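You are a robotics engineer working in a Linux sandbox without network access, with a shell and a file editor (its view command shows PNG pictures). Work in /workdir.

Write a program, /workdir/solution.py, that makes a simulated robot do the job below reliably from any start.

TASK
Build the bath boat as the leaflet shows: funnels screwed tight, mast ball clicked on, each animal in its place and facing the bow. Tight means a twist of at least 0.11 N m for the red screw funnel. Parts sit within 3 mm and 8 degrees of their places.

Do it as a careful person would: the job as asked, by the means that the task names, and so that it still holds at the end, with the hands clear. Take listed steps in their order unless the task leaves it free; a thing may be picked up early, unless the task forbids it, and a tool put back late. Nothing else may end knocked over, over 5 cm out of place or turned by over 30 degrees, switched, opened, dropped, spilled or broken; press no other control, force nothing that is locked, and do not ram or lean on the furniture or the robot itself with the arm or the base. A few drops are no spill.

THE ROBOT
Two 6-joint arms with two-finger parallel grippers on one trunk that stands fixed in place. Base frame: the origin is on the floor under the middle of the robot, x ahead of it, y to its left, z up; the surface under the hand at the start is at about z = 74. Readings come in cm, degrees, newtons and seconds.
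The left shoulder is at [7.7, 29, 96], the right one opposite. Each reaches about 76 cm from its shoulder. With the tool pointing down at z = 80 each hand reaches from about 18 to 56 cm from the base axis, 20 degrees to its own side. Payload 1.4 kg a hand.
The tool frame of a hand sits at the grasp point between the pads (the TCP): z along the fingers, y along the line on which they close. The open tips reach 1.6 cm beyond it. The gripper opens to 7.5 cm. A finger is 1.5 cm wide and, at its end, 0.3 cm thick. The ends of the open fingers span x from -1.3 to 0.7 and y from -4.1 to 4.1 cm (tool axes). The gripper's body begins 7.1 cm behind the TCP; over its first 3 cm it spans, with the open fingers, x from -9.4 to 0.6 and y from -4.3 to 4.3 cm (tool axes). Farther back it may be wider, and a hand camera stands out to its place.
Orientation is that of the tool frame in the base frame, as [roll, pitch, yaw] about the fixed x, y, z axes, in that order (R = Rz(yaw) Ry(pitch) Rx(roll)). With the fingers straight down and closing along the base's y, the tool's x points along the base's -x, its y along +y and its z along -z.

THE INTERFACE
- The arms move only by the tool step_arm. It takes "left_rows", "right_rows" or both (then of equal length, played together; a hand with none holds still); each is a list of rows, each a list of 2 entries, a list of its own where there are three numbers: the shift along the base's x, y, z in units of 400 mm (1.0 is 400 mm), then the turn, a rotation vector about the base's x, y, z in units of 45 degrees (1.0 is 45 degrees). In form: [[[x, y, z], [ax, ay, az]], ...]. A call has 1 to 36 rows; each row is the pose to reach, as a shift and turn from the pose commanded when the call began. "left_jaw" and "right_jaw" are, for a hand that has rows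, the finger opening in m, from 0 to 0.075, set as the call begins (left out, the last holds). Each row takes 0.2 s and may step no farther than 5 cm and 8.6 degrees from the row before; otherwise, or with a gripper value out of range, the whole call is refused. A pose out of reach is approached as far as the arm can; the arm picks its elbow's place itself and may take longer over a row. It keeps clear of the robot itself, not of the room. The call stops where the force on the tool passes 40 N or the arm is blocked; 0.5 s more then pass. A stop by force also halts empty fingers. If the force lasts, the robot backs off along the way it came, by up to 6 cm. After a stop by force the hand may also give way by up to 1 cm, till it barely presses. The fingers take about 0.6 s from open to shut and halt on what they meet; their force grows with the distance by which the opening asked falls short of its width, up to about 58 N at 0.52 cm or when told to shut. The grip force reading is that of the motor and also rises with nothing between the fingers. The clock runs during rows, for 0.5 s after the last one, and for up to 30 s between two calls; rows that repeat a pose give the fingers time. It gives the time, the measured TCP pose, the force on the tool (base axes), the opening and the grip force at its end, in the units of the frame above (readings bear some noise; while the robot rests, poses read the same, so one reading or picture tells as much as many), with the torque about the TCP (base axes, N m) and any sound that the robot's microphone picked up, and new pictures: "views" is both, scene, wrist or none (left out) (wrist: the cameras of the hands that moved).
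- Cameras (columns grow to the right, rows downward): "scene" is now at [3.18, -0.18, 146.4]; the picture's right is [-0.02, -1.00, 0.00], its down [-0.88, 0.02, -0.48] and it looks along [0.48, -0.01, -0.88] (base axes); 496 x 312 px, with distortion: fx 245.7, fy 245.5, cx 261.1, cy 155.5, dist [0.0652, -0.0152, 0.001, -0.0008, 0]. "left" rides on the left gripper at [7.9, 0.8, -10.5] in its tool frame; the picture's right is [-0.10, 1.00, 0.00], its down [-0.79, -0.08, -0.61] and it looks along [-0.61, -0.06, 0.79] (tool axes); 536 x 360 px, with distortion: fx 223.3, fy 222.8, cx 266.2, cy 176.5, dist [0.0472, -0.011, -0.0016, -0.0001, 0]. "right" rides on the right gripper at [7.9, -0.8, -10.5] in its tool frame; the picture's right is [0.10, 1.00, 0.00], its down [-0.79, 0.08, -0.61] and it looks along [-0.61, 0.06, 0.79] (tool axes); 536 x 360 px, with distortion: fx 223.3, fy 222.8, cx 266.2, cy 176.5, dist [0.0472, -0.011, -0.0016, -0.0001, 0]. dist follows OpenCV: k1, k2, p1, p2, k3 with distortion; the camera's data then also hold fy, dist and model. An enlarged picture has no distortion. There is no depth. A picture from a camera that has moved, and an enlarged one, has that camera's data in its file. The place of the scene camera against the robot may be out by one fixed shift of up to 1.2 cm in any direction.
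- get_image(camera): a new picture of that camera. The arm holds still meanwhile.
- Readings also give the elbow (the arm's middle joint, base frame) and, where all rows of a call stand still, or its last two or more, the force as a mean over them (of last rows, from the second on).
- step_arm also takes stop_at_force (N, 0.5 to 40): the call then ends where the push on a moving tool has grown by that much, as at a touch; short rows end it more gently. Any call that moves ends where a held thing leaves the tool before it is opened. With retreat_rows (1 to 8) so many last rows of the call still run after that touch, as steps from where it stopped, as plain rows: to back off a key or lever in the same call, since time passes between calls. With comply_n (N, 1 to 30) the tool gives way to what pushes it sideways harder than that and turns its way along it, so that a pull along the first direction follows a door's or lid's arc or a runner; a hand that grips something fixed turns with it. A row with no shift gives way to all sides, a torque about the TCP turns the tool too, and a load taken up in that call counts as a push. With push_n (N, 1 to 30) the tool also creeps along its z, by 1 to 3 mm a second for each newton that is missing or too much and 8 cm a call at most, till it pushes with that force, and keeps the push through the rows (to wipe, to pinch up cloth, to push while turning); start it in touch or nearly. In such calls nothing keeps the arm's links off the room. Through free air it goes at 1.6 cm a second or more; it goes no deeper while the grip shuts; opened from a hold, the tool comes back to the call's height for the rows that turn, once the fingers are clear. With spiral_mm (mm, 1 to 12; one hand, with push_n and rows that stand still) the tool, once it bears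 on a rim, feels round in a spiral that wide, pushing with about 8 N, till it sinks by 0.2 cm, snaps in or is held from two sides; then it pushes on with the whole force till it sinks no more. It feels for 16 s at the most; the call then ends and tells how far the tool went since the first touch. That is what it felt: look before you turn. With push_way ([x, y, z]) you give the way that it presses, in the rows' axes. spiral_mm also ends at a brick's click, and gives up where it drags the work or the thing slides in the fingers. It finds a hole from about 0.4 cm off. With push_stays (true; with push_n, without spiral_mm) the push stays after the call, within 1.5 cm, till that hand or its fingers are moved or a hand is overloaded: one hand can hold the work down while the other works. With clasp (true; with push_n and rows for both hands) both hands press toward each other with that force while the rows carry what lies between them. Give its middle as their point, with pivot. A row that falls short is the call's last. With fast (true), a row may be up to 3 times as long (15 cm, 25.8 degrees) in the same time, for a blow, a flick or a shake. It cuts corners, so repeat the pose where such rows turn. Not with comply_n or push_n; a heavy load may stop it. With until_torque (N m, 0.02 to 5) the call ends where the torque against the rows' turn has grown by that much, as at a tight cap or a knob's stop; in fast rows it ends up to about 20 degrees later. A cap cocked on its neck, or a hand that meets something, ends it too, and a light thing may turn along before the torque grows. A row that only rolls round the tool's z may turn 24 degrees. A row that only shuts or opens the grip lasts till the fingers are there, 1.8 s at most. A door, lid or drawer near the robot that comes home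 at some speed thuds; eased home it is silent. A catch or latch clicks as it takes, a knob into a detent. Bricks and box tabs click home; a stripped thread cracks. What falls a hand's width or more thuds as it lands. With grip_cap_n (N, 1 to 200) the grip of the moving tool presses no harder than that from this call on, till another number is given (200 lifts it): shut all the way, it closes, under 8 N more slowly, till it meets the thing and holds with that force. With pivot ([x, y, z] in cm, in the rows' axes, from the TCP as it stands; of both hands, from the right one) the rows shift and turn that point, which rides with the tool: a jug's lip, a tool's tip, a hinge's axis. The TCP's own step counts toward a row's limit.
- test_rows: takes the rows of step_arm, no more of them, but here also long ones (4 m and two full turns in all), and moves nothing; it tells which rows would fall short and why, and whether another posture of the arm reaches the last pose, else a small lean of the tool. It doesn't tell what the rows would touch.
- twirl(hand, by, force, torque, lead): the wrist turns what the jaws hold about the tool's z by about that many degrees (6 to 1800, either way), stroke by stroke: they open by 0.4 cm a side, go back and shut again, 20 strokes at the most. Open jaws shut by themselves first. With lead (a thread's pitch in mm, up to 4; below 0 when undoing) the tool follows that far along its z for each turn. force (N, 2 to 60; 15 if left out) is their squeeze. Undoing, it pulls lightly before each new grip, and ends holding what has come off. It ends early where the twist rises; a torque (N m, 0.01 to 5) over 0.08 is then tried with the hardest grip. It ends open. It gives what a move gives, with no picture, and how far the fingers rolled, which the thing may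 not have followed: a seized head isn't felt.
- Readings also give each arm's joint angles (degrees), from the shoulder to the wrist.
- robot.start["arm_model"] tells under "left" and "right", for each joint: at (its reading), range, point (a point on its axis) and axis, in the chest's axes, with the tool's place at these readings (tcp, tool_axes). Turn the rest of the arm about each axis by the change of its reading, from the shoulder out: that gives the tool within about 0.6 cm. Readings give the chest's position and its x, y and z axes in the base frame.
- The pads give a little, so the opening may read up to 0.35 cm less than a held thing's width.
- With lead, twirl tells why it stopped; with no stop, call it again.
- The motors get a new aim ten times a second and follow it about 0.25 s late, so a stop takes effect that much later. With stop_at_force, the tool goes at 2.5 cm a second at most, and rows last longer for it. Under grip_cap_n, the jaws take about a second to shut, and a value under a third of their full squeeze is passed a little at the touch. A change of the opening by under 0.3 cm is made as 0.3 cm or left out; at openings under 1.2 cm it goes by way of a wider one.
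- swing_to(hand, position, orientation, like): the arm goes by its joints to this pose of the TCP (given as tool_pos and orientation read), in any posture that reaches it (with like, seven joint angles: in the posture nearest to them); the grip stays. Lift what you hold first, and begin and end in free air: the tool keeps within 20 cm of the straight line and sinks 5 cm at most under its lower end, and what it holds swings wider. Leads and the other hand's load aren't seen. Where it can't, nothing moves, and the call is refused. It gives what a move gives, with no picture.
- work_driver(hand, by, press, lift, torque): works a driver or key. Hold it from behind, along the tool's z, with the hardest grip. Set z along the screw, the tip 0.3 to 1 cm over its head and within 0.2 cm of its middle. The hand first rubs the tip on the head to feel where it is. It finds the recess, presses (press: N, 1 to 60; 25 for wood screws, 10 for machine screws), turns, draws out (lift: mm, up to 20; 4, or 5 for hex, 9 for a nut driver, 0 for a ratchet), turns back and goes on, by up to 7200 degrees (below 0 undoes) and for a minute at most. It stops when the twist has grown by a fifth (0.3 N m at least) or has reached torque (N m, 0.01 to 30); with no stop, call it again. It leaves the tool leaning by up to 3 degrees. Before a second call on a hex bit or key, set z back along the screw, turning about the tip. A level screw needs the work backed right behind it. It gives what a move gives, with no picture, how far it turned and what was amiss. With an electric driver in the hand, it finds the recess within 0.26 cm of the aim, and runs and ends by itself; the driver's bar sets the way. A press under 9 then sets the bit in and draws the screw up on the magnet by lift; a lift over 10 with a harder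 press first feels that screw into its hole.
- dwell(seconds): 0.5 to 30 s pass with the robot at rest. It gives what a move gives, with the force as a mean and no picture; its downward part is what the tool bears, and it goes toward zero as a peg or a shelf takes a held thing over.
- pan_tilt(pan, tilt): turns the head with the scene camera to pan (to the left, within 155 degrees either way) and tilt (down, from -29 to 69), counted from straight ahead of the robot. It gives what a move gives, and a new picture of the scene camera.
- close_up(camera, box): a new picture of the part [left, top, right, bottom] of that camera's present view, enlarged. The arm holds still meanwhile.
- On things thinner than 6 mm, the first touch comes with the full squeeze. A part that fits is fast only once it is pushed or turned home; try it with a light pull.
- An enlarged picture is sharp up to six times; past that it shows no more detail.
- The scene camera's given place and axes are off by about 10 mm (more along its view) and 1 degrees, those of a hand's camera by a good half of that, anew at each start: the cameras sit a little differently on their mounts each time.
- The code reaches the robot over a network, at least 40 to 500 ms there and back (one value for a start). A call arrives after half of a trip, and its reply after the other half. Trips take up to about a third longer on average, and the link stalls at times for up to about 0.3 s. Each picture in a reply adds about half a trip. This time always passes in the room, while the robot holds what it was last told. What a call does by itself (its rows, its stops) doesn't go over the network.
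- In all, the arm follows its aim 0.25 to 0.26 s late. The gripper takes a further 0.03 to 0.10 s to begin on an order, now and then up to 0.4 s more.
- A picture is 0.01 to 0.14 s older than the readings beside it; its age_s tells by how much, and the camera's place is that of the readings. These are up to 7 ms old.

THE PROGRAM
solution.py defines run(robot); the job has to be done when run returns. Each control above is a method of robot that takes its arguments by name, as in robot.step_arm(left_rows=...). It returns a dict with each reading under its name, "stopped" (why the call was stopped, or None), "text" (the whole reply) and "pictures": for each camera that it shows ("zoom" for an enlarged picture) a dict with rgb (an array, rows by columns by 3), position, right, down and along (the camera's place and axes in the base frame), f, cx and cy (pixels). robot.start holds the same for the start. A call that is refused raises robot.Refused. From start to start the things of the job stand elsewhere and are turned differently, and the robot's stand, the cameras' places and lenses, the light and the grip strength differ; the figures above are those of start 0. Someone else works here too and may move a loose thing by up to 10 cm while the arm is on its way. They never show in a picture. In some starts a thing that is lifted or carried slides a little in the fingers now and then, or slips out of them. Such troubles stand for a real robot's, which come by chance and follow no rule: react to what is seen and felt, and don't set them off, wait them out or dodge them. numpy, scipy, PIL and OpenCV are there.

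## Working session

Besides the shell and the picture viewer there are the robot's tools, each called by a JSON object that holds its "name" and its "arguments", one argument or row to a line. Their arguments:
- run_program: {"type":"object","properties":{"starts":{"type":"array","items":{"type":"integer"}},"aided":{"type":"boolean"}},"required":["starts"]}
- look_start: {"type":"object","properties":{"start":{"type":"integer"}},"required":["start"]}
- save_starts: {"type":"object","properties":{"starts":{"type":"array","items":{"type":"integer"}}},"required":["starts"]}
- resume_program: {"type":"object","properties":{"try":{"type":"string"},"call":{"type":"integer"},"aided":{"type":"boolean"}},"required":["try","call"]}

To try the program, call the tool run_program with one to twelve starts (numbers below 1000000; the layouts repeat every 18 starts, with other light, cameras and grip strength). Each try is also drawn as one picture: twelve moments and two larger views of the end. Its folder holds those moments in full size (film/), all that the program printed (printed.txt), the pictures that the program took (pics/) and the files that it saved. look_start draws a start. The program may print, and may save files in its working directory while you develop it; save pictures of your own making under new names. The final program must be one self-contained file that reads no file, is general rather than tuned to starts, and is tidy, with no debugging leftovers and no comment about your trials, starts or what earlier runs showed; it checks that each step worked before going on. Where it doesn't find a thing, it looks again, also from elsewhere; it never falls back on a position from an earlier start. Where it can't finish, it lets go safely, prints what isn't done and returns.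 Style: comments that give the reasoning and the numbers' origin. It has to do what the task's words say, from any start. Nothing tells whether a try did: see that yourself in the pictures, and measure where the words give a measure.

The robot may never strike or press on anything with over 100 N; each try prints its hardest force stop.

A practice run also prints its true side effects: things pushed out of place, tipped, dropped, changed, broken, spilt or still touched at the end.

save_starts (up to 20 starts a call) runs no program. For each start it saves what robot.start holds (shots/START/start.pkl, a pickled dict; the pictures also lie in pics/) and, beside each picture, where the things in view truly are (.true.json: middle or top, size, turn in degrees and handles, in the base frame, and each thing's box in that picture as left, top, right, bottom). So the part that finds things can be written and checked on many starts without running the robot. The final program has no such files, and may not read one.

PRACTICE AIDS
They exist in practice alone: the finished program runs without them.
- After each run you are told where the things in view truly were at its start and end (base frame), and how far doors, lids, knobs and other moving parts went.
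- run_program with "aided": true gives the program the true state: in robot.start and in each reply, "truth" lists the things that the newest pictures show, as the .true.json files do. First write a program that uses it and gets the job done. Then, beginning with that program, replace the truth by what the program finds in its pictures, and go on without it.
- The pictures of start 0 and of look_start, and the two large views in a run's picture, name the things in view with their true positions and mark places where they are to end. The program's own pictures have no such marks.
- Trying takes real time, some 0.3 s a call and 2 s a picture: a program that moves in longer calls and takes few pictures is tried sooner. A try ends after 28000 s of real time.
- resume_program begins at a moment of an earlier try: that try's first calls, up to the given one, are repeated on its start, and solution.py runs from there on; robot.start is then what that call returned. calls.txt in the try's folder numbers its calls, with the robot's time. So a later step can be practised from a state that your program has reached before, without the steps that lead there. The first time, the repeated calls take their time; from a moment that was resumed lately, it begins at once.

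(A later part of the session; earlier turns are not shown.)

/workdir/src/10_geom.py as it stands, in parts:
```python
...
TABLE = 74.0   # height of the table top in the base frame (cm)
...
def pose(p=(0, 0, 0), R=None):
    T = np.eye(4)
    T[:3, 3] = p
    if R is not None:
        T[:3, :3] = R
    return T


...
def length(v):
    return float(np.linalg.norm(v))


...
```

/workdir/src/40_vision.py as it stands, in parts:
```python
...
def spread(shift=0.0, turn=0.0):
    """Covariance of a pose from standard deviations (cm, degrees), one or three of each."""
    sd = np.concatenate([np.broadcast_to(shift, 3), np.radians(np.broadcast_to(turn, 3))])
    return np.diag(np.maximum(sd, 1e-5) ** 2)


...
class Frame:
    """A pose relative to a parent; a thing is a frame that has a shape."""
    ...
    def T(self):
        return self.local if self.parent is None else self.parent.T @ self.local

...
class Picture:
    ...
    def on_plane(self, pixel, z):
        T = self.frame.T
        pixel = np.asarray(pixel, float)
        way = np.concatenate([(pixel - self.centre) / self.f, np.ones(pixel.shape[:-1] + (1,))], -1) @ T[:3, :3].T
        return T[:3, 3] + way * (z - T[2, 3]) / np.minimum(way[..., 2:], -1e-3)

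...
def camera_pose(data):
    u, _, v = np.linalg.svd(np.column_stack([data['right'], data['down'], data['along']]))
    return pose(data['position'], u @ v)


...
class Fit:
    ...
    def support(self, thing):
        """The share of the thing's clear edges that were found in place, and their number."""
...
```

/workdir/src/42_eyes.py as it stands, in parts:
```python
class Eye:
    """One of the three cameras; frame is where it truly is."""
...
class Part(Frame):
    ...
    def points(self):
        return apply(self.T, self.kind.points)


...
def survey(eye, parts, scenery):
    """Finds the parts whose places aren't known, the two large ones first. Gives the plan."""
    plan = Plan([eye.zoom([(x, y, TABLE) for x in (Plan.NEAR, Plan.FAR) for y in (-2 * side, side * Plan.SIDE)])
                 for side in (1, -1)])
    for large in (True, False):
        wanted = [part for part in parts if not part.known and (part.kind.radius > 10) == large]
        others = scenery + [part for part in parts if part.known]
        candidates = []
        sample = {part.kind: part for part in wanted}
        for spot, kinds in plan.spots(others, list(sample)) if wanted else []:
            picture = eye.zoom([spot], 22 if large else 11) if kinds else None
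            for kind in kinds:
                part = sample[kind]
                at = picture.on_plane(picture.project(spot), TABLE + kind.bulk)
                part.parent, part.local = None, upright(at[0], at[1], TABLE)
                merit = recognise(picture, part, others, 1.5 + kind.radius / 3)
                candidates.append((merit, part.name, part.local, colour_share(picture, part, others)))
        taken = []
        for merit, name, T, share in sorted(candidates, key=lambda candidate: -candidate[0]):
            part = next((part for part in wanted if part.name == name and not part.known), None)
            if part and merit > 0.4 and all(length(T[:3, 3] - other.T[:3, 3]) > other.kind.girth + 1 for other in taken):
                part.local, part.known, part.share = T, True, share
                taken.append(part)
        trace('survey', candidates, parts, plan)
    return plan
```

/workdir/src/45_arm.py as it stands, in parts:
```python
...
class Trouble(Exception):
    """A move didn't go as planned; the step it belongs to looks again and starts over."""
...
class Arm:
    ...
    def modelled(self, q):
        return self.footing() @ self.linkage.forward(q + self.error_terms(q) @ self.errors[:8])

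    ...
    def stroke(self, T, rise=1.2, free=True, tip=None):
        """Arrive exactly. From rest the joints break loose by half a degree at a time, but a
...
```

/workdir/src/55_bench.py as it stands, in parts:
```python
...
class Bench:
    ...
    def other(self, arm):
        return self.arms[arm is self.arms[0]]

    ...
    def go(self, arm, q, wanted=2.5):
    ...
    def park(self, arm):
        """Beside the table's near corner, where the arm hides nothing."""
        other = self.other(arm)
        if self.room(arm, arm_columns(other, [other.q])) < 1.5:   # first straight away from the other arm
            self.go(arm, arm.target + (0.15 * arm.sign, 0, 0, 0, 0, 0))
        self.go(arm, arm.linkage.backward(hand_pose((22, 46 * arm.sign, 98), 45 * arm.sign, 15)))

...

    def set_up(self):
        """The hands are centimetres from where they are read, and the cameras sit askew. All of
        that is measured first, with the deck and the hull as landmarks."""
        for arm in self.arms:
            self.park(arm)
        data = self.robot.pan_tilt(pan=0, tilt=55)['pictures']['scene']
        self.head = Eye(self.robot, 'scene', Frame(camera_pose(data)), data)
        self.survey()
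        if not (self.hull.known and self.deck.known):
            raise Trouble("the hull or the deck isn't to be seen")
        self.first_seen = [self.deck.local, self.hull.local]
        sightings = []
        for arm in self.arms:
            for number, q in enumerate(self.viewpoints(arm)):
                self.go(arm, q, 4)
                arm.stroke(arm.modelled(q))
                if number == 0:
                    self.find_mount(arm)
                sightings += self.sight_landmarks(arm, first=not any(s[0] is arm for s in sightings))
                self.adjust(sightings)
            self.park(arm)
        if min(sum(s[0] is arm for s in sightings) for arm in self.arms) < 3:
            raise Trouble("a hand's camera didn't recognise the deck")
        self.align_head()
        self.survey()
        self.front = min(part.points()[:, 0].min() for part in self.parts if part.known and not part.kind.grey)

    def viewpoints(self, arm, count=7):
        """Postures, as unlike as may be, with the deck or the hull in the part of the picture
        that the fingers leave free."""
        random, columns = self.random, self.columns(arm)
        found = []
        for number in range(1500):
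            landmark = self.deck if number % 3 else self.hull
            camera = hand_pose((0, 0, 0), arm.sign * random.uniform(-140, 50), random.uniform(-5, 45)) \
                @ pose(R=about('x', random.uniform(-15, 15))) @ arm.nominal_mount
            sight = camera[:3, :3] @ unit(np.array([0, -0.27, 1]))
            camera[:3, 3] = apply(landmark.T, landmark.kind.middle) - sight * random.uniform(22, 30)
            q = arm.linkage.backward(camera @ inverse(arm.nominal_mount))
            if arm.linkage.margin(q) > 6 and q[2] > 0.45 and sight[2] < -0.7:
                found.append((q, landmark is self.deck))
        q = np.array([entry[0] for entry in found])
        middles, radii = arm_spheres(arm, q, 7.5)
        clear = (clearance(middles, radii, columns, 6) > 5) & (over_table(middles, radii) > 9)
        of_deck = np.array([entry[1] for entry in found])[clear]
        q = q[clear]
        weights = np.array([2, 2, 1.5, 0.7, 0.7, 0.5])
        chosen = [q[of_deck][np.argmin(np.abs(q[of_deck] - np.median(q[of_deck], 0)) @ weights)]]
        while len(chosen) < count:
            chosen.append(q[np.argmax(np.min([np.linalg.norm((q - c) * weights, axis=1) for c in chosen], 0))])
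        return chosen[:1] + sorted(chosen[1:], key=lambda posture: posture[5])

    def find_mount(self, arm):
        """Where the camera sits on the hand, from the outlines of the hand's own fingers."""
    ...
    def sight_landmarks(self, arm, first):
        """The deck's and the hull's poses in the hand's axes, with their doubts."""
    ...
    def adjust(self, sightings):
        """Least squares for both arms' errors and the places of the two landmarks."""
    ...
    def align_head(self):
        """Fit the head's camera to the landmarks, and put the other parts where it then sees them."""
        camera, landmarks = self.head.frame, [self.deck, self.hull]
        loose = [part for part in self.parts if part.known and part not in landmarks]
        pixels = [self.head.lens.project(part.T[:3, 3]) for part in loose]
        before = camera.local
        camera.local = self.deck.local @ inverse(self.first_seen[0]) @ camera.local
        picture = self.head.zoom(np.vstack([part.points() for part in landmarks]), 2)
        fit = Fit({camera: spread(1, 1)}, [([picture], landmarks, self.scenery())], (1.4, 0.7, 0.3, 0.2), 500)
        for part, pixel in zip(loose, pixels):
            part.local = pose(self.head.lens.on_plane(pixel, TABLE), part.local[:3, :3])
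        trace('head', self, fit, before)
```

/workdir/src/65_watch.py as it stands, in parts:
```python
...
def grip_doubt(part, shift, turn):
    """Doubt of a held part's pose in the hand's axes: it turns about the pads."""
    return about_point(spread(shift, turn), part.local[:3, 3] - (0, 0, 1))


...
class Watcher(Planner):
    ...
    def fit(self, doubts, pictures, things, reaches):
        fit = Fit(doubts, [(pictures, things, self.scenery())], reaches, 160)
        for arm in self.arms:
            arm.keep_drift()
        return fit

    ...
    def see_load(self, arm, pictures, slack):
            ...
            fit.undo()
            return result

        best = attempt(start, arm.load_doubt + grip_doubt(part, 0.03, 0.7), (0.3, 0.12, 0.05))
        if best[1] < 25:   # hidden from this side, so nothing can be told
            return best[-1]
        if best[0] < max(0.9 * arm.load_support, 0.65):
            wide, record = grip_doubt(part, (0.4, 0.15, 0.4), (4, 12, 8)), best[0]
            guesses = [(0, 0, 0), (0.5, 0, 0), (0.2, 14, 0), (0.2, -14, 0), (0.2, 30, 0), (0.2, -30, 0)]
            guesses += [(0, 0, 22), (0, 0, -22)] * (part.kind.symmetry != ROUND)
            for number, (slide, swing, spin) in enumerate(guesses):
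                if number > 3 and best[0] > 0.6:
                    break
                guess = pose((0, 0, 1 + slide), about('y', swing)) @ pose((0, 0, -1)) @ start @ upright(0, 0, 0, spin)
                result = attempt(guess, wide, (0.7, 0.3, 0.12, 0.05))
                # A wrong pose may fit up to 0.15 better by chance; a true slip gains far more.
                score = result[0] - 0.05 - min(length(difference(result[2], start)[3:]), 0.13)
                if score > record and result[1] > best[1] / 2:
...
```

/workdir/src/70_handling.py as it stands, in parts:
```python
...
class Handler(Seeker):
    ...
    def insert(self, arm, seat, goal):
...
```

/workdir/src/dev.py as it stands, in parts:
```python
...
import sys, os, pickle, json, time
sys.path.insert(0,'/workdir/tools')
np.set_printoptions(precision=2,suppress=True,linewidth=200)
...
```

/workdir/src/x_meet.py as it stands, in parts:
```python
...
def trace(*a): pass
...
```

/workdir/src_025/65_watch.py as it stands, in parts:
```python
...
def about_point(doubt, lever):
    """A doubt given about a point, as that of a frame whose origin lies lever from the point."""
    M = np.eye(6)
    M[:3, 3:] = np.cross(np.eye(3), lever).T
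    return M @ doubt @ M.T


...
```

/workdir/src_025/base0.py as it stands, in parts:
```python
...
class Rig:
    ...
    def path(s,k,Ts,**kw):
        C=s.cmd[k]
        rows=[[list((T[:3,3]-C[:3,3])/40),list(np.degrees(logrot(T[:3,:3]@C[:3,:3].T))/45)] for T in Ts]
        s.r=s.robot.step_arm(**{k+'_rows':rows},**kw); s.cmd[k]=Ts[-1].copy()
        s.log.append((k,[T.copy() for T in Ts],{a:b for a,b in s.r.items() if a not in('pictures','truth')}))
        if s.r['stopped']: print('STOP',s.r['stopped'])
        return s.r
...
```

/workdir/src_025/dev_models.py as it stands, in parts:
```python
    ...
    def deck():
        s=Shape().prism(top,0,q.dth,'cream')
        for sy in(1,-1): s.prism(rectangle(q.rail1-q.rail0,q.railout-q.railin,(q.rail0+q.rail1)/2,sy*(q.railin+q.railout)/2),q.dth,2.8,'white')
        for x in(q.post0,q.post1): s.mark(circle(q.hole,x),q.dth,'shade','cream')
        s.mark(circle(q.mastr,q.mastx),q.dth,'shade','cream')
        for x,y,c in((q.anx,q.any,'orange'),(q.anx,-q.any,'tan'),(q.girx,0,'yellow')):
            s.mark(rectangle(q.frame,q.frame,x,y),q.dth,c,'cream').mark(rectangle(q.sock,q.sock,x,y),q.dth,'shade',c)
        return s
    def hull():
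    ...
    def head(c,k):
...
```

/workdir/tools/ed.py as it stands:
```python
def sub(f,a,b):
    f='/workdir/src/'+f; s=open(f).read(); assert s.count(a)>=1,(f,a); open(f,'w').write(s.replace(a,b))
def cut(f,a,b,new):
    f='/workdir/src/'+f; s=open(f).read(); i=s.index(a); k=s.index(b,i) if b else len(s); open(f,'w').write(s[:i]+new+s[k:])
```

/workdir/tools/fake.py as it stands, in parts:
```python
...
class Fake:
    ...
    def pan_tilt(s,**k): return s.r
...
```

```bash
cd /workdir && cat > /tmp/e1.py <<'EOF'
import sys; sys.path.insert(0,'/workdir/tools')
from ed import *
# --- survey threshold
sub('42_eyes.py',"""            if part and merit > 0.4 and all(length(T[:3, 3] - other.T[:3, 3]) > other.kind.girth + 1 for other in taken):
""","""            # The large two can't be mistaken, but fit badly as long as the camera isn't calibrated.
            if part and merit > (0.15 if large else 0.4) and all(
                    length(T[:3, 3] - other.T[:3, 3]) > other.kind.girth + 1 for other in taken):
""")
# --- set up
cut('55_bench.py',"    def set_up(self):","    def viewpoints(self",'''    def set_up(self):
        """The hands are centimetres from where they are read, and the cameras sit askew. All of
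        that is measured first, with the deck and the hull as landmarks."""
        for tilt in (55, 52, 58, 55):
            try:
                self.first_look(tilt)
                return self.calibrate()
            except Trouble as trouble:
                trace('TROUBLE', trouble)
                last = trouble
        raise last

    def first_look(self, tilt):
        for arm in self.arms:
            self.park(arm)
        for part in self.parts:
            part.known = False
        data = self.robot.pan_tilt(pan=0, tilt=tilt)['pictures']['scene']
        self.head = Eye(self.robot, 'scene', Frame(camera_pose(data)), data)
        self.survey()
        if not (self.hull.known and self.deck.known):
            raise Trouble("the hull or the deck isn't to be seen")
        self.first_seen = [self.deck.local, self.hull.local]

    def calibrate(self):
        sightings = []
        for arm in self.arms:
            for number, q in enumerate(self.viewpoints(arm)):
                self.go(arm, q, 4)
                arm.stroke(arm.modelled(q))
                if number == 0:
                    self.find_mount(arm)
                sightings += self.sight_landmarks(arm, first=not any(s[0] is arm for s in sightings))
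                self.adjust(sightings)
            self.park(arm)
        if min(sum(s[0] is arm for s in sightings) for arm in self.arms) < 3:
            raise Trouble("a hand's camera didn't recognise the deck")
        self.align_head()
        self.survey()
        self.front = min(part.points()[:, 0].min() for part in self.parts if part.known and not part.kind.grey)

''')
sub('55_bench.py',"""        for part, pixel in zip(loose, pixels):
            part.local = pose(self.head.lens.on_plane(pixel, TABLE), part.local[:3, :3])
        trace('head', self, fit, before)""","""        trace('head', self, fit, before)
        if min(fit.support(landmark)[0] for landmark in landmarks) < 0.4:
            raise Trouble('the deck or the hull has been moved')
        for part, pixel in zip(loose, pixels):
            part.local = pose(self.head.lens.on_plane(pixel, TABLE), part.local[:3, :3])""")
# --- ball
sub('65_watch.py','''    """Doubt of a held part's pose in the hand's axes: it turns about the pads."""
    return about_point(spread(shift, turn), part.local[:3, 3] - (0, 0, 1))''','''    """Doubt of a held part's pose in the hand's axes: it turns about the pads. No camera can
    tell how the ball is turned, so that is taken to stay as it was picked up."""
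    return about_point(spread(shift, 0.05 if part.name == 'ball' else turn), part.local[:3, 3] - (0, 0, 1))''')
sub('65_watch.py','''            guesses = [(0, 0, 0), (0.5, 0, 0), (0.2, 14, 0), (0.2, -14, 0), (0.2, 30, 0), (0.2, -30, 0)]
''','''            guesses = [(0, 0, 0), (0.5, 0, 0)] + [(0.2, swing, 0) for swing in (14, -14, 30, -30) if part.name != 'ball']
''')
EOF
python /tmp/e1.py; grep -h " head \[" runs/02[5-7]_*/log.txt | cut -c1-120; grep -h "confirm ball\|measure ball" runs/027_start2[347]/log.txt | cut -c1-150 | tail -30
```

```text
  95  122 head [ 1.42 -0.86 -0.24] [-0.4  0.8  0.2] 0.93 0.85
 595  830 measure giraffe head [-0.11 -0.16  1.75] 0.84 0.43 ['0.68', '0.81', '0.86', '0.00'] drift [-0.02  0.   -0.05] 
 599  833 measure giraffe head [0.03 0.03 1.48] 0.64 -0.31 ['0.72', '0.83', '0.85', '0.00'] drift [-0.05 -0.   -0.04] [ 
 601  837 down giraffe head [-0.03 -0.03  0.02] 0.25 0.22
 606  841 locate giraffe head [0.02 0.04 5.97] y0.5 l0.4 0.84 hull 0.00 [33.99 -7.   74.  ] y-89.1 l0.0
 606  841 confirm giraffe head [ 0.02  0.04 -0.03] 0.38 0.54 0.84
 618  859 stopover lion head [ 49.68 -33.    74.  ] y-90.0 l0.0 inf 2.44
 629  875 confirm lion head [ 0.04 -0.02 -0.  ] 0.00 -1.52 0.65
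 646  906 measure lion head [-0.09  0.04  1.65] 1.24 -1.52 ['0.54', '0.51', '0.79', '0.66'] drift [-0.04  0.01 -0.08] [-
 650  909 measure lion head [-0.02 -0.08  1.51] 0.54 -0.17 ['0.52', '0.60', '0.81', '0.63'] drift [-0.02  0.02 -0.08] [-
 652  914 down lion head [-0.03  0.04 -0.11] 0.19 0.14
 657  917 locate lion head [0.04 0.01 3.76] y0.6 l2.3 0.52 hull 0.57 [33.98 -7.02 74.  ] y-89.1 l0.0
 657  917 confirm lion head [ 0.04  0.01 -0.04] 2.32 0.60 0.52
 675  952 measure fox head [-0.07 -0.05  1.62] 0.59 -0.62 ['0.66', '0.88', '0.85', '0.43'] drift [-0.01 -0.04 -0.04] [ 0
 679  955 measure fox head [-0.    0.04  1.59] 0.47 -0.32 ['0.63', '0.90', '0.86', '0.50'] drift [ 0.03 -0.01 -0.01] [0.
 683  958 measure fox head [ 0.15 -0.29  0.89] 0.84 -0.11 ['0.67', '0.89', '0.87', '0.41'] drift [ 0.01 -0.04 -0.03] [0.
 687  961 measure fox head [-0.07  0.12  0.78] 0.35 0.62 ['0.67', '0.92', '0.88', '0.40'] drift [ 0.04 -0.   -0.05] [0.1
 689  965 down fox head [-0.04  0.1   0.1 ] 0.19 0.26
 694  969 locate fox head [0.02 0.01 3.78] y-0.1 l0.5 0.81 hull 0.54 [33.97 -7.1  74.  ] y-89.2 l0.0
 694  969 confirm fox head [ 0.02  0.01 -0.02] 0.52 -0.15 0.81
  97  153 head [-0.22 -0.61  1.56] [-0.3 -0.6 -0.1] 0.94 0.94
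 539  882 stopover giraffe head [ 42.64 -33.    74.  ] y-45.0 l0.0 inf 0.53
 550  902 confirm giraffe head [-0.45 -0.    0.  ] 0.00 3.82 0.79
 566  932 measure giraffe head [-0.08 -0.02  1.92] 0.48 -0.01 ['0.68', '0.74', '0.89', '0.00'] drift [0.11 0.01 0.04] [ 
 570  937 measure giraffe head [-0.03  0.03  1.59] 0.34 0.18 ['0.66', '0.74', '0.90', '0.00'] drift [ 0.11 -0.    0.03] 
 572  942 down giraffe head [-0.01 -0.11  0.01] 0.36 0.29
 577  947 locate giraffe head [ 0.06 -0.04  5.99] y0.1 l0.2 0.81 hull 0.00 [33.73  2.88 74.  ] y-90.4 l0.0
 577  947 confirm giraffe head [ 0.06 -0.04 -0.01] 0.16 0.14 0.81
 622 1041 measure fox head [0.02 0.08 1.75] 0.82 -0.18 ['0.49', '0.55', '0.70', '0.96'] drift [ 0.09 -0.03 -0.06] [ 0.2 
 626 1046 measure fox head [-0.04 -0.03  1.57] 0.39 -0.34 ['0.52', '0.48', '0.72', '0.66'] drift [ 0.11 -0.04 -0.06] [ 0
 628 1051 down fox head [-0.01  0.07  0.01] 0.13 0.16
 633 1055 locate fox head [0.   0.03 3.84] y1.2 l0.7 0.74 hull 0.91 [33.73  2.84 74.  ] y-90.4 l0.0
 633 1055 confirm fox head [0.   0.03 0.04] 0.67 1.22 0.74
  97  126 head [ 0.84  1.1  -0.94] [-0.2 -0.1 -0.5] 0.94 0.89
 548  794 measure giraffe head [-0.15 -0.05  1.99] 0.78 -0.03 ['0.67', '0.83', '0.83', '0.00'] drift [-0.03  0.   -0.05]
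 552  797 measure giraffe head [-0.03  0.01  1.64] 0.04 0.88 ['0.65', '0.79', '0.83', '0.00'] drift [ 0.   -0.02 -0.02] 
 554  802 down giraffe head [ 0.05 -0.01  0.06] 0.25 0.14
 559  806 locate giraffe head [0.01 0.03 6.01] y0.2 l0.6 0.75 hull 0.12 [34.02 -4.94 74.  ] y-90.9 l0.0
 559  806 confirm giraffe head [0.01 0.03 0.01] 0.60 0.18 0.75
 572  828 stopover fox head [ 48.17 -33.    74.  ] y-60.0 l0.0 inf 2.78
 583  845 confirm fox head [0.31 0.87 0.  ] 0.00 2.21 0.55
 599  872 measure fox head [ 0.03 -0.17  1.8 ] 5.75 0.43 ['0.61', '0.70', '0.76', '0.97'] drift [-0.05 -0.03 -0.05] [-0.
 603  876 measure fox head [-0.04 -0.06  1.62] 0.75 1.17 ['0.52', '0.45', '0.71', '0.92'] drift [-0.01 -0.03 -0.02] [ 0.
 605  881 down fox head [-0.13 -0.13  0.08] 0.03 0.13
 610  885 locate fox head [-0.08  0.    3.93] y1.7 l1.8 0.57 hull 0.99 [34.06 -4.87 74.  ] y-90.3 l0.0
 610  885 confirm fox head [-0.08  0.    0.13] 1.76 1.71 0.57
  94  125 head [-0.51 -0.04  0.89] [ 0.6 -0.5 -0.4] 0.84 0.90
 523  769 measure giraffe head [-0.03 -0.07  1.9 ] 1.05 -1.39 ['0.62', '0.77', '0.86', '0.00'] drift [ 0.03  0.02 -0.02]
 527  772 measure giraffe head [-0.   -0.07  1.55] 0.15 -1.12 ['0.59', '0.77', '0.86', '0.00'] drift [ 0.03  0.02 -0.04]
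 529  777 down giraffe head [ 0.05 -0.01  0.01] 0.05 0.19
 534  781 locate giraffe head [0.02 0.01 5.95] y1.1 l0.7 0.73 hull 0.11 [33.98 -0.66 74.  ] y-90.2 l0.0
 534  781 confirm giraffe head [ 0.02  0.01 -0.05] 0.71 1.11 0.73
 547  804 stopover lion head [ 26.38 -42.    74.  ] y45.0 l0.0 inf 2.24
 558  823 confirm lion head [ 0.09 -0.24  0.  ] 0.00 1.83 0.58
 575  857 measure lion head [ 0.08 -0.07  1.92] 4.96 -0.29 ['0.49', '0.63', '0.77', '0.87'] drift [-0.02  0.01 -0.08] [-
 579  860 measure lion head [0.07 0.03 1.72] 0.15 -0.44 ['0.48', '0.70', '0.77', '0.84'] drift [-0.03  0.   -0.09] [-0.1
 581  864 down lion head [-0.    0.05 -0.17] 0.08 0.06
 586  868 locate lion head [0.02 0.04 3.69] y1.3 l2.1 0.50 hull 0.79 [34.05 -0.63 74.  ] y-89.5 l0.0
 586  868 confirm lion head [ 0.02  0.04 -0.11] 2.10 1.33 0.50
 603  898 measure fox head [-0.09 -0.08  1.88] 0.30 1.59 ['0.53', '0.44', '0.70', '0.87'] drift [-0.02  0.06 -0.04] [-0.
 607  902 measure fox head [ 0.11 -0.08  1.6 ] 0.52 -0.61 ['0.53', '0.49', '0.73', '0.81'] drift [-0.02  0.04 -0.01] [-0
 609  906 down fox head [ 0.07  0.   -0.02] 0.12 -0.30
 614  910 locate fox head [0.03 0.03 3.77] y0.2 l1.0 0.70 hull 0.93 [34.02 -0.61 74.  ] y-90.0 l0.0
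 614  910 confirm fox head [ 0.03  0.03 -0.03] 0.98 0.16 0.70
  98  141 head [ 1.18  0.19 -1.19] [-0.2  0.2  0.1] 0.84 0.65
 530  852 measure giraffe head [-0.06 -0.13  2.18] 1.19 -0.19 ['0.67', '0.83', '0.80', '0.00'] drift [-0.03 -0.03 -0.01]
 534  856 measure giraffe head [0.01 0.06 1.66] 0.15 0.32 ['0.68', '0.83', '0.79', '0.00'] drift [-0.03 -0.03 -0.01] [-0
 536  861 down giraffe head [-0.09 -0.04  0.1 ] 0.03 0.31
 541  865 locate giraffe head [-0.02  0.03  6.05] y0.2 l0.2 0.86 hull 0.00 [34.49 -3.36 74.  ] y-90.7 l0.0
 541  865 confirm giraffe head [-0.02  0.03  0.05] 0.18 0.24 0.86
 561  897 measure fox head [ 0.06 -0.    1.94] 1.89 1.70 ['0.79', '0.60', '0.70', '0.54'] drift [ 0.01 -0.07  0.04] [ 0.
 565  901 measure fox head [-0.05 -0.01  1.48] 1.34 1.60 ['0.80', '0.65', '0.69', '0.74'] drift [ 0.02 -0.06 -0.03] [ 0.
 567  906 down fox head [-0.05  0.04  0.04] 0.41 0.13
 572  910 locate fox head [-0.08 -0.06  3.85] y1.1 l1.2 0.51 hull 0.96 [34.54 -3.36 74.  ] y-90.4 l0.0
 572  910 confirm fox head [-0.08 -0.06  0.05] 1.17 1.11 0.51
  96  151 head [ 0.21 -0.32 -1.21] [-0.1 -0.1 -0.3] 0.94 0.94
 476  787 measure giraffe head [-0.1   0.11  1.88] 0.90 -0.95 ['0.72', '0.82', '0.85', '0.00'] drift [ 0.01  0.03 -0.01]
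 480  791 measure giraffe head [-0.    0.06  1.62] 0.06 -0.01 ['0.63', '0.86', '0.84', '0.00'] drift [ 0.03  0.01 -0.01]
 482  797 down giraffe head [0.   0.01 0.04] 0.25 0.05
 487  801 locate giraffe head [ 0.03 -0.02  6.01] y0.7 l0.9 0.77 hull 0.33 [37.19  0.47 74.  ] y-78.6 l0.0
 487  801 confirm giraffe head [ 0.03 -0.02  0.01] 0.87 0.71 0.77
 501  833 stopover lion head [53.86  6.   74.  ] y-75.0 l0.0 inf 2.76
 513  859 confirm lion head [-0.04 -0.02 -0.  ] 0.00 5.56 0.60
 531  899 measure lion head [ 0.14 -0.01  1.56] 1.75 -0.12 ['0.46', '0.45', '0.75', '0.80'] drift [ 0.02 -0.07 -0.1 ] [-
 535  904 measure lion head [-0.06  0.04  1.68] 0.38 -0.73 ['0.45', '0.47', '0.77', '0.68'] drift [ 0.05 -0.08 -0.14] [-
 537  910 down lion head [-0.17  0.18 -0.12] 0.87 0.10
 542  914 locate lion head [-0.07  0.04  3.66] y1.3 l1.4 0.50 hull 0.60 [37.17  0.39 74.  ] y-78.4 l0.0
 542  914 confirm lion head [-0.07  0.04 -0.14] 1.41 1.31 0.50
 554  939 stopover fox head [ 41.36 -36.    74.  ] y-165.0 l0.0 inf 2.69
 565  958 confirm fox head [ 0.22 -0.49  0.  ] 0.00 0.57 0.83
 581  988 measure fox head [ 0.06 -0.06  1.99] 0.34 0.20 ['0.65', '0.61', '0.78', '0.76'] drift [ 0.06 -0.04 -0.02] [-0.
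 585  992 measure fox head [-0.05  0.05  1.83] 0.36 0.57 ['0.66', '0.66', '0.78', '0.81'] drift [ 0.05 -0.04 -0.01] [-0.
 589  996 measure fox head [ 0.47 -0.02  0.9 ] 0.50 -0.73 ['0.62', '0.69', '0.80', '0.76'] drift [ 0.05 -0.1   0.04] [-0
 591 1002 down fox head [-0.06 -0.03  0.03] 0.24 -0.32
 596 1006 locate fox head [ 0.01 -0.02  3.83] y0.3 l0.8 0.72 hull 0.62 [37.21  0.41 74.  ] y-78.5 l0.0
 596 1006 confirm fox head [ 0.01 -0.02  0.03] 0.85 0.26 0.72
  98  160 head [-0.21 -0.73  1.55] [-0.3 -0.6  0. ] 0.94 0.93
  95  128 head [ 0.81  1.24 -0.95] [-0.2 -0.1 -0.6] 0.95 0.88
 985 1447 measure giraffe head [0.01 0.11 1.71] 1.08 -0.24 ['0.79', '0.82', '0.81', '0.50'] drift [-0.02  0.01 -0.07] [-
 990 1450 measure giraffe head [-0.01 -0.03  1.54] 0.38 0.64 ['0.79', '0.85', '0.81', '0.62'] drift [-0.03  0.04 -0.04] 
 995 1454 measure giraffe head [0.06 0.07 0.32] 0.82 -1.21 ['0.80', '0.89', '0.82', '0.55'] drift [ 0.01  0.04 -0.05] [ 
 996 1456 down giraffe head [-0.03  0.04  0.05] 0.35 -0.06
1002 1460 locate giraffe head [0.06 0.08 5.98] y0.3 l0.2 0.78 hull 0.59 [33.94 -4.54 74.  ] y-89.8 l0.0
1002 1460 confirm giraffe head [ 0.06  0.08 -0.02] 0.20 0.34 0.78
1016 1494 stopover lion head [ 33.18 -36.    74.  ] y45.0 l0.0 inf 3.86
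1026 1513 confirm lion head [ 0.2  -0.12  0.  ] 0.00 -0.71 0.64
1047 1554 measure lion head [-0.01  0.01  1.84] 2.53 -1.38 ['0.62', '0.67', '0.80', '0.71'] drift [-0.   -0.03 -0.13] [ 
1052 1560 measure lion head [-0.05 -0.01  1.68] 0.25 -0.49 ['0.64', '0.72', '0.79', '0.77'] drift [ 0.04 -0.03 -0.09] [ 
1057 1565 measure lion head [ 0.03 -0.01  0.35] 0.58 1.29 ['0.62', '0.72', '0.79', '0.74'] drift [ 0.08 -0.06 -0.09] [ 0
1058 1570 down lion head [-0.04  0.11 -0.03] 0.31 0.03
1064 1574 locate lion head [-0.02  0.01  3.78] y0.1 l0.9 0.64 hull 0.77 [34.   -4.67 74.  ] y-90.4 l0.0
1064 1574 locate lion head [-0.02  0.    3.78] y0.2 l0.8 0.63 hull 0.73 [34.01 -4.66 74.  ] y-90.3 l0.0
1064 1574 locate lion head [0.08 0.23 4.28] y-2.0 l10.3 0.45 hull 0.79 [34.02 -4.67 74.  ] y-90.3 l0.0
1064 1574 confirm lion head [-0.02  0.01 -0.02] 0.92 0.06 0.64
1077 1604 stopover fox head [ 43.18 -33.    74.  ] y-60.0 l0.0 inf 3.95
1087 1622 confirm fox head [0.38 0.58 0.  ] 0.01 0.89 0.62
1108 1660 measure fox head [0.24 0.22 1.67] 2.61 0.61 ['0.80', '0.61', '0.84', '0.68'] drift [ 0.03 -0.02 -0.04] [ 0.07 
1113 1664 measure fox head [-0.12 -0.05  1.65] 0.63 0.24 ['0.30', '0.00', '0.84', '0.89'] drift [0.1  0.03 0.01] [ 0.05 
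1152 1737 measure fox head [-0.01  0.01  1.89] 0.31 1.30 ['0.58', '0.80', '0.80', '0.72'] drift [ 0.05 -0.03 -0.06] [0.1
1157 1742 measure fox head [-0.14  0.06  1.71] 0.30 0.76 ['0.62', '0.80', '0.73', '0.67'] drift [0.16 0.02 0.04] [ 0.13 
1162 1746 measure fox head [-0.56  0.13  1.83] 20.80 6.07 ['0.50', '0.84', '0.76', '0.74'] drift [0.17 0.02 0.02] [ 0.13
1164 1752 stopover fox head [ 38.18 -36.    74.  ] y-165.0 l0.0 inf 2.47
1176 1777 confirm fox head [ 0.11 -0.    0.  ] 0.00 -1.34 0.90
1197 1812 measure fox head [0.05 0.08 1.79] 0.50 2.72 ['0.60', '0.79', '0.86', '0.79'] drift [ 0.05 -0.01 -0.13] [ 0.13 
1202 1816 measure fox head [-0.37  0.19  1.71] 7.12 0.75 ['0.35', '0.69', '0.81', '0.81'] drift [0.11 0.09 0.01] [ 0.16 
1207 1820 measure fox head [0.03 0.01 1.61] 4.75 -0.98 ['1.00', '0.93', '0.83', '0.74'] drift [0.11 0.1  0.03] [ 0.16  0
1212 1824 measure fox head [-0.14  0.07  1.19] 2.71 1.01 ['0.23', '0.93', '0.80', '0.79'] drift [0.11 0.13 0.  ] [ 0.16 
1252 1892 measure fox head [-0.03  0.08  1.77] 0.24 0.15 ['0.45', '0.71', '0.77', '0.69'] drift [ 0.06  0.   -0.01] [0.1
1290 1956 measure fox head [-0.04  0.13  1.92] 0.83 0.83 ['0.55', '0.44', '0.76', '0.61'] drift [ 0.08 -0.04 -0.05] [0.1
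1295 1960 measure fox head [-0.01  0.21  1.63] 2.38 -5.02 ['0.52', '0.72', '0.75', '0.68'] drift [ 0.07 -0.01 -0.01] [ 0
1300 1964 measure fox head [ 0.05 -0.24  1.67] 3.89 5.74 ['0.55', '0.69', '0.77', '0.61'] drift [ 0.07 -0.01 -0.  ] [ 0.
1305 1969 measure fox head [-0.02 -0.03  1.63] 0.53 -0.50 ['0.38', '0.36', '0.75', '0.69'] drift [0.1  0.04 0.01] [ 0.07
1310 1973 measure fox head [0.02 0.01 1.01] 2.80 -0.38 ['0.56', '0.00', '0.71', '0.59'] drift [0.15 0.06 0.06] [ 0.08  0
1347 2036 measure fox head [-0.21  0.13  1.92] 0.60 0.51 ['0.56', '0.75', '0.73', '0.60'] drift [ 0.12 -0.04 -0.05] [0.1
1352 2040 measure fox head [-0.07  0.08  1.69] 0.62 -0.26 ['0.62', '0.77', '0.71', '0.57'] drift [0.19 0.03 0.  ] [0.18 
1357 2044 measure fox head [ 0.01 -0.03  0.28] 0.88 0.25 ['0.72', '0.82', '0.68', '0.37'] drift [0.18 0.04 0.03] [ 0.15 
1358 2046 down fox head [-0.07  0.03  0.05] 0.36 0.03
1364 2050 locate fox head [ 0.12 -0.07  3.76] y1.2 l1.4 0.64 hull 0.61 [34.08 -4.51 74.  ] y-89.5 l0.0
1364 2050 locate fox head [ 0.01 -0.01  3.82] y0.9 l1.1 0.73 hull 0.59 [34.07 -4.52 74.  ] y-89.5 l0.0
1364 2050 confirm fox head [ 0.01 -0.01  0.02] 1.11 0.88 0.73
  94  125 head [ 1.44 -0.89 -0.19] [-0.3  0.8  0.1] 0.94 0.85
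  97  144 head [ 0.68  0.97 -0.9 ] [-0.9  0.7 -0.7] 0.96 0.90
  95  124 head [-0.57 -0.22  1.02] [-0.4  0.7 -0.2] 0.87 0.92
  98  160 head [-0.21 -0.72  1.56] [-0.3 -0.6  0. ] 0.94 0.94
1649 3180 stopover giraffe head [ 47.68 -18.    74.  ] y-30.0 l0.0 inf 1.40
1665 3211 confirm giraffe head [0.11 0.42 0.  ] 0.01 1.87 0.76
  97  129 head [ 0.79  1.25 -0.95] [-0.2 -0.1 -0.7] 0.95 0.88
1252 2024 measure giraffe head [-0.04  0.02  1.7 ] 0.95 -0.18 ['0.74', '0.78', '0.86', '0.00'] drift [-0.02 -0.09 -0.05]
1257 2027 measure giraffe head [-0.04  0.02  1.8 ] 0.19 -0.08 ['0.70', '0.80', '0.85', '0.00'] drift [-0.03 -0.09  0.01]
1262 2030 measure giraffe head [-0.03  0.03  0.29] 0.33 0.43 ['0.74', '0.89', '0.83', '0.00'] drift [-0.03 -0.11 -0.01] 
1263 2032 down giraffe head [-0.07  0.08  0.01] 0.29 0.08
1269 2036 locate giraffe head [-0.05  0.03  5.99] y0.4 l0.4 0.72 hull 0.00 [33.87 -4.67 74.  ] y-92.5 l0.0
1269 2036 confirm giraffe head [-0.05  0.03 -0.01] 0.39 0.40 0.72
1281 2070 stopover lion head [ 48.18 -30.    74.  ] y90.0 l0.0 inf 4.03
1297 2099 confirm lion head [0.23 0.26 0.  ] 0.00 -0.11 0.62
1319 2147 measure lion head [ 0.14 -0.16  1.59] 1.42 -0.59 ['0.59', '0.80', '0.79', '0.00'] drift [-0.09 -0.   -0.1 ] [-
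1324 2152 measure lion head [-0.09  0.    1.55] 0.37 0.25 ['0.60', '0.73', '0.72', '0.00'] drift [-0.09  0.05 -0.05] [-0
1329 2158 measure lion head [ 0.   -0.03  0.27] 0.47 0.27 ['0.62', '0.87', '0.72', '0.00'] drift [-0.04 -0.02 -0.06] [-0
1330 2162 down lion head [-0.06 -0.08 -0.04] 0.37 -0.02
1336 2166 locate lion head [ 0.   -0.05  3.78] y0.9 l0.7 0.61 hull 0.00 [33.91 -4.57 74.  ] y-92.2 l0.0
1336 2166 locate lion head [ 0.01 -0.04  3.78] y0.9 l0.7 0.61 hull 0.00 [33.9  -4.56 74.  ] y-92.2 l0.0
1336 2166 locate lion head [ 0.19 -0.02  4.3 ] y0.9 l3.4 0.36 hull 0.00 [33.89 -4.55 74.  ] y-92.2 l0.0
1336 2166 confirm lion head [ 0.   -0.05 -0.02] 0.74 0.89 0.61
1348 2199 stopover fox head [ 43.18 -39.    74.  ] y-75.0 l0.0 inf 5.52
1364 2225 confirm fox head [0.32 0.68 0.  ] 0.01 0.09 0.78
1385 2268 measure fox head [ 0.05 -0.01  1.66] 0.56 0.51 ['0.63', '0.68', '0.76', '0.32'] drift [ 0.   -0.12 -0.18] [-0.
1390 2273 measure fox head [-0.07 -0.01  1.72] 0.06 -0.10 ['0.62', '0.70', '0.74', '0.21'] drift [ 0.   -0.04 -0.02] [-0
1395 2278 measure fox head [-0.01  0.05  0.38] 0.87 -0.21 ['0.65', '0.77', '0.71', '0.21'] drift [ 0.04 -0.03 -0.03] [-0
1396 2280 down fox head [-0.14  0.1   0.03] 0.72 -0.00
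1402 2284 locate fox head [0.02 0.03 3.81] y1.7 l0.3 0.76 hull 0.36 [33.63 -4.44 74.  ] y-93.8 l0.0
1402 2284 confirm fox head [0.02 0.03 0.01] 0.29 1.69 0.76
  99  141 head [ 0.8  -0.08 -0.25] [0.3 0.6 0.3] 0.96 0.95
  89  149 head [-0.05 -0.18  0.25] [-0.3 -0.2  0.2] 0.95 0.90
1351 2435 stopover giraffe head [ 40.72 -39.    74.  ] y15.0 l0.0 inf 1.62
1367 2466 confirm giraffe head [ 0.22 -0.02  0.  ] 0.01 0.53 0.68
1388 2513 measure giraffe head [-0.13 -0.13  1.78] 0.35 0.55 ['0.62', '0.77', '0.92', '0.00'] drift [-0.05 -0.03 -0.05] 
1393 2518 measure giraffe head [ 0.01 -0.08  1.62] 0.18 -0.19 ['0.54', '0.85', '0.89', '0.00'] drift [-0.04 -0.07  0.02]
1398 2524 measure giraffe head [-0.07  0.01  0.26] 0.21 0.40 ['0.62', '0.89', '0.88', '0.00'] drift [-0.03 -0.03  0.01] 
1399 2530 down giraffe head [-0.14  0.06 -0.03] 0.16 0.20
1405 2534 locate giraffe head [-0.06  0.04  6.06] y-0.1 l0.2 0.75 hull 0.00 [ 33.17 -17.02  74.  ] y-95.1 l0.0
1405 2534 confirm giraffe head [-0.06  0.04  0.06] 0.18 -0.09 0.75
1428 2592 stopover lion head [ 48.22 -24.    74.  ] y120.0 l0.0 inf 4.01
1444 2623 confirm lion head [-0.14 -0.38  0.  ] 0.00 2.10 0.69
1465 2672 measure lion head [ 0.14 -0.34  1.86] 0.52 -0.64 ['0.56', '0.77', '0.82', '0.00'] drift [-0.12  0.04 -0.1 ] [-
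1470 2679 measure lion head [-0.1  -0.05  1.67] 0.31 0.36 ['0.58', '0.75', '0.81', '0.00'] drift [-0.1   0.1  -0.04] [-0
1475 2686 measure lion head [ 0.01 -0.03  0.25] 0.71 0.48 ['0.58', '0.82', '0.77', '0.00'] drift [-0.11  0.08 -0.04] [-0
1476 2692 down lion head [-0.07  0.06 -0.08] 0.19 -0.12
1482 2696 locate lion head [-0.04  0.03  3.76] y-1.2 l0.9 0.59 hull 0.00 [ 33.22 -16.82  74.  ] y-95.7 l0.0
1482 2696 locate lion head [-0.03  0.03  3.76] y-1.3 l1.1 0.59 hull 0.00 [ 33.23 -16.85  74.  ] y-95.8 l0.0
1482 2696 locate lion head [0.15 0.11 4.34] y-1.6 l4.5 0.36 hull 0.11 [ 33.24 -16.87  74.  ] y-95.8 l0.0
1482 2696 confirm lion head [-0.03  0.03 -0.04] 1.06 -1.26 0.59
1503 2748 measure fox head [ 0.01 -0.14  1.48] 1.80 -0.80 ['0.70', '0.80', '0.71', '0.44'] drift [ 0.09  0.03 -0.11] [-0
1508 2753 measure fox head [-0.03 -0.08  1.65] 0.77 2.24 ['0.67', '0.63', '0.70', '0.46'] drift [ 0.11  0.08 -0.07] [-0.
1513 2757 measure fox head [-0.02  0.08  1.82] 0.62 -0.97 ['0.63', '0.65', '0.73', '0.36'] drift [ 0.11 -0.04 -0.08] [-0
1518 2762 measure fox head [-0.02  0.04  0.3 ] 0.56 -0.74 ['0.61', '0.87', '0.76', '0.41'] drift [ 0.19  0.03 -0.06] [-0
1519 2768 down fox head [-0.08  0.06 -0.03] 0.44 -0.04
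1525 2772 locate fox head [-0.03  0.04  3.79] y-1.3 l0.9 0.78 hull 0.56 [ 33.44 -16.96  74.  ] y-95.4 l0.0
1525 2772 confirm fox head [-0.03  0.04 -0.01] 0.93 -1.29 0.78
1052 1968 measure ball [0.14 0.03 0.28] 0.89 0.00 ['0.44', '0.68', '0.82', '0.57'] drift [ 0.05  0.   -0.09] [ 0.06 -0.15 -0.14]
1062 1981 measure ball [ 0.   -0.07 -0.18] 9.18 0.00 ['0.44', '0.66', '0.81', '0.61'] drift [ 0.03 -0.   -0.15] [ 0.04 -0.12 -0.11]
1068 1988 confirm ball [-0.05 -0.06 -0.15] 0.28 0.00 0.73
 238  355 measure ballast [-0.15  0.09  1.43] 0.52 0.11 ['0.96', '0.83'] drift [ 0.    0.08 -0.15] [-0.05  0.1   0.08]
 243  358 measure ballast [-0.17  0.07  1.34] 0.51 -0.01 ['0.94', '0.82'] drift [ 0.05  0.07 -0.11] [-0.07  0.12  0.11]
 248  361 measure ballast [-0.02 -0.07  1.33] 0.28 -0.16 ['0.94', '0.84'] drift [ 0.04  0.03 -0.1 ] [-0.02  0.07  0.09]
 253  364 measure ballast [0.18 0.01 0.85] 0.80 0.05 ['0.96', '0.78'] drift [ 0.05  0.04 -0.12] [-0.02  0.07  0.08]
 258  367 measure ballast [-0.04 -0.41  0.82] 1.02 -0.76 ['0.94', '0.78'] drift [-0.04  0.05 -0.13] [-0.04  0.09  0.09]
 263  370 measure ballast [0.11 0.19 0.86] 0.37 0.02 ['0.95', '0.76'] drift [ 0.02  0.04 -0.12] [-0.06  0.08  0.06]
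 268  373 measure ballast [0.09 0.06 0.49] 0.36 -0.17 ['0.98', '0.77'] drift [-0.01  0.06 -0.13] [-0.06  0.08  0.04]
 275  378 confirm ballast [0.04 0.02 0.  ] 0.62 -0.26 0.88
1014 1639 measure ball [-0.05  0.19  1.96] 2.11 0.00 ['0.57', '0.74', '0.93', '0.79'] drift [-0.05  0.04 -0.27] [-0.03  0.07  0.05]
1019 1644 measure ball [ 0.11 -0.11  1.81] 1.56 0.00 ['0.61', '0.80', '0.91', '0.98'] drift [-0.1  -0.05 -0.15] [0.   0.05 0.01]
1024 1648 measure ball [0.06 0.17 1.8 ] 0.74 0.00 ['0.66', '0.79', '0.91', '0.98'] drift [ 0.02  0.01 -0.03] [-0.02  0.04 -0.03]
1029 1652 measure ball [-0.04 -0.01  1.55] 0.33 0.00 ['0.66', '0.81', '0.90', '0.99'] drift [ 0.04  0.01 -0.04] [-0.01  0.02 -0.04]
1034 1655 measure ball [-0.12 -0.03  0.53] 0.23 0.00 ['0.64', '0.77', '0.88', '0.89'] drift [ 0.09 -0.01 -0.06] [-0.01  0.02 -0.05]
1045 1665 measure ball [ 0.12  0.04 -0.08] 0.31 0.00 ['0.58', '0.38', '0.87', '0.90'] drift [-0.02 -0.11 -0.17] [ 0.02  0.05 -0.03]
1051 1671 confirm ball [-0.05  0.07 -0.02] 1.35 0.00 0.86
 213  375 measure ballast [ 0.13 -0.12  1.58] 0.83 0.06 ['0.92', '0.77'] drift [-0.16 -0.01 -0.03] [ 0.12 -0.03 -0.  ]
 218  380 measure ballast [0.02 0.12 1.54] 0.07 -0.07 ['0.91', '0.78'] drift [-0.14  0.05  0.02] [ 0.11 -0.08 -0.03]
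 223  384 measure ballast [0.03 0.13 0.86] 0.44 -0.11 ['0.87', '0.78'] drift [-0.16  0.05  0.04] [ 0.09 -0.09 -0.06]
 228  388 measure ballast [-0.07  0.08  0.85] 1.02 0.06 ['0.88', '0.76'] drift [-0.16  0.07  0.06] [ 0.06 -0.11 -0.09]
 233  393 measure ballast [-0.02 -0.11  0.21] 0.33 0.12 ['0.91', '0.68'] drift [-0.18  0.07  0.03] [ 0.06 -0.11 -0.11]
 240  399 confirm ballast [ 0.02 -0.08  0.03] 0.36 -0.32 0.87
1062 1974 confirm ball [ 0.25 -0.16  0.  ] 0.00 0.00 0.85
1099 2045 measure ball [-0.2  -0.16  1.56] 4.84 0.00 ['0.60', '0.76', '0.86', '0.63'] drift [-0.12  0.04  0.04] [-0.06  0.05 -0.35]
1104 2051 measure ball [-0.06 -0.13  1.78] 0.56 0.00 ['0.64', '0.78', '0.79', '0.72'] drift [-0.11  0.05  0.08] [-0.1   0.04 -0.41]
1109 2056 measure ball [-0.05 -0.1   0.54] 0.34 0.00 ['0.63', '0.81', '0.88', '0.64'] drift [-0.12  0.    0.09] [-0.13  0.06 -0.45]
1120 2068 measure ball [-0.19 -0.06 -0.05] 0.97 0.00 ['0.62', '0.97', '0.89', '0.61'] drift [-0.13  0.    0.15] [-0.17  0.09 -0.56]
1126 2075 confirm ball [-0.08 -0.03 -0.17] 0.48 0.00 0.71
```

```bash
cd /workdir && grep -h "tighten\|^ *[0-9]* *[0-9]* turn\|confirm funnel" runs/027_start24/log.txt | cut -c1-150 | awk 'NR>8 && NR<34'; for s in 23 25 27; do grep -h "tighten" runs/027_start$s/log.txt | awk '{printf "%s ", $5} END{print ""}'; done
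```

```text
 522  805 turn -180.05 twist 0.08 height 0.33
 533  828 turn -179.96 twist 0.12 height 0.25
 544  859 turn -179.66 twist 0.08 height 0.15
 555  890 turn -179.65 twist 0.13 height 0.06
 565  904 turn -11.60 twist -0.07 height 0.05
 571  918 tighten -3 0.17 [-3.3  3.5  9.9] [-0.   0.3 -0.6  1.1 -0.5 -0.6]
 572  919 tighten -6 0.16 [-5.3  4.1  9.7] [ 0.1  0.2 -0.4  1.  -0.4 -0.7]
 573  920 tighten -9 0.25 [-2.7  1.2  9.8] [ 0.2  0.1 -0.1  0.7 -0.3 -1.2]
 574  921 tighten -12 0.16 [-2.8  1.7  9.9] [ 0.1  0.3 -0.4  1.  -0.2 -1.1]
 575  922 tighten -15 0.13 [-2.7  1.5 10.3] [ 0.1 -0.   0.1  0.4 -0.3 -1.1]
 576  924 tighten -18 0.15 [-2.5  2.7 11.1] [ 0.2  0.4 -0.4  0.8 -0.1 -0.8]
 577  925 tighten -21 0.22 [-4.9  3.4  9.2] [ 0.3  0.4 -0.5  0.9 -0.  -1.3]
 578  926 tighten -24 0.23 [-2.6  2.5  9.3] [ 0.3  0.1  0.1  0.5 -0.1 -2.1]
 579  927 tighten -27 0.27 [-4.   4.2  9.1] [ 0.3  0.1 -0.   0.5 -0.  -2.1]
 580  928 tighten -30 0.37 [-2.2  2.6  9.5] [ 0.4 -0.   0.3  0.2 -0.  -2.7]
 581  929 tighten -33 0.39 [-3.3  3.5  9.5] [ 0.4  0.2 -0.2  0.6  0.  -2.9]
 588  934 confirm funnel [0.02 0.05 0.03] 0.59 0.00 0.84
 631  995 turn -179.89 twist 0.14 height 1.11
 642 1017 turn -179.34 twist 0.10 height 1.04
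 653 1040 turn -179.67 twist 0.11 height 0.96
 664 1062 turn -180.31 twist 0.12 height 0.86
 675 1085 turn -179.53 twist 0.09 height 0.77
 686 1107 turn -180.01 twist 0.10 height 0.67
 697 1130 turn -180.50 twist 0.09 height 0.56
 708 1151 turn -179.92 twist 0.08 height 0.47
0.16 0.24 0.31 0.24 0.23 0.14 0.12 0.09 0.23 0.33 0.36 0.12 0.23 0.32 0.32 
0.26 0.16 0.30 0.23 0.20 0.17 0.14 0.06 0.22 0.28 0.38 0.35 0.22 0.35 0.36 
0.13 0.28 0.26 0.32 0.35 0.18 0.25 0.26 0.30 0.27 0.26 0.37 0.38 
```

```bash
cd /workdir && for s in 23 24 25 27 19; do grep -h "tighten\|confirm funnel" runs/027_start$s/log.txt | sed 's/\[/ /g; s/\]//g' | awk '$3=="confirm"{print ""; next}{printf "%s/%s ", $5, $NF}'; done
```

```text
0.16/-0.7 0.24/-1.1 0.31/-1.4 0.24/-1.8 0.23/-1.1 0.14/-1.1 0.12/-0.3 0.09/-0.6 0.23/-1.9 0.33/-1.9 0.36/-2. 

0.12/-0.3 0.23/-1.4 0.32/-1.8 0.32/-1.9 
0.17/-0.6 0.16/-0.7 0.25/-1.2 0.16/-1.1 0.13/-1.1 0.15/-0.8 0.22/-1.3 0.23/-2.1 0.27/-2.1 0.37/-2.7 0.39/-2.9 
0.16/-0.8 0.21/-1. 0.30/-1.3 0.31/-1.4 
0.26/-0.8 0.16/-0.8 0.30/-1.3 0.23/-0.7 0.20/-0.6 0.17/-0.4 0.14/-0.2 0.06/0.3 0.22/-0.6 0.28/-1.7 0.38/-2.1 0.35/-2.3 

0.22/-1.3 0.35/-1.6 0.36/-2.1 

0.13/-0.8 0.28/-1.2 0.26/-1.7 0.32/-1.7 0.35/-2.2 

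0.18/-0.7 0.25/-1. 0.26/-1.5 0.30/-2. 0.27/-2. 0.26/-2.4 0.37/-2.1 0.38/-2.5 
0.23/-1.2 0.23/-1.3 0.31/-1.6 0.29/-1.7 
0.03/0.6 0.14/-0.8 0.20/-1.2 0.24/-1.4 0.40/-1.3 0.41/-1.7 
```

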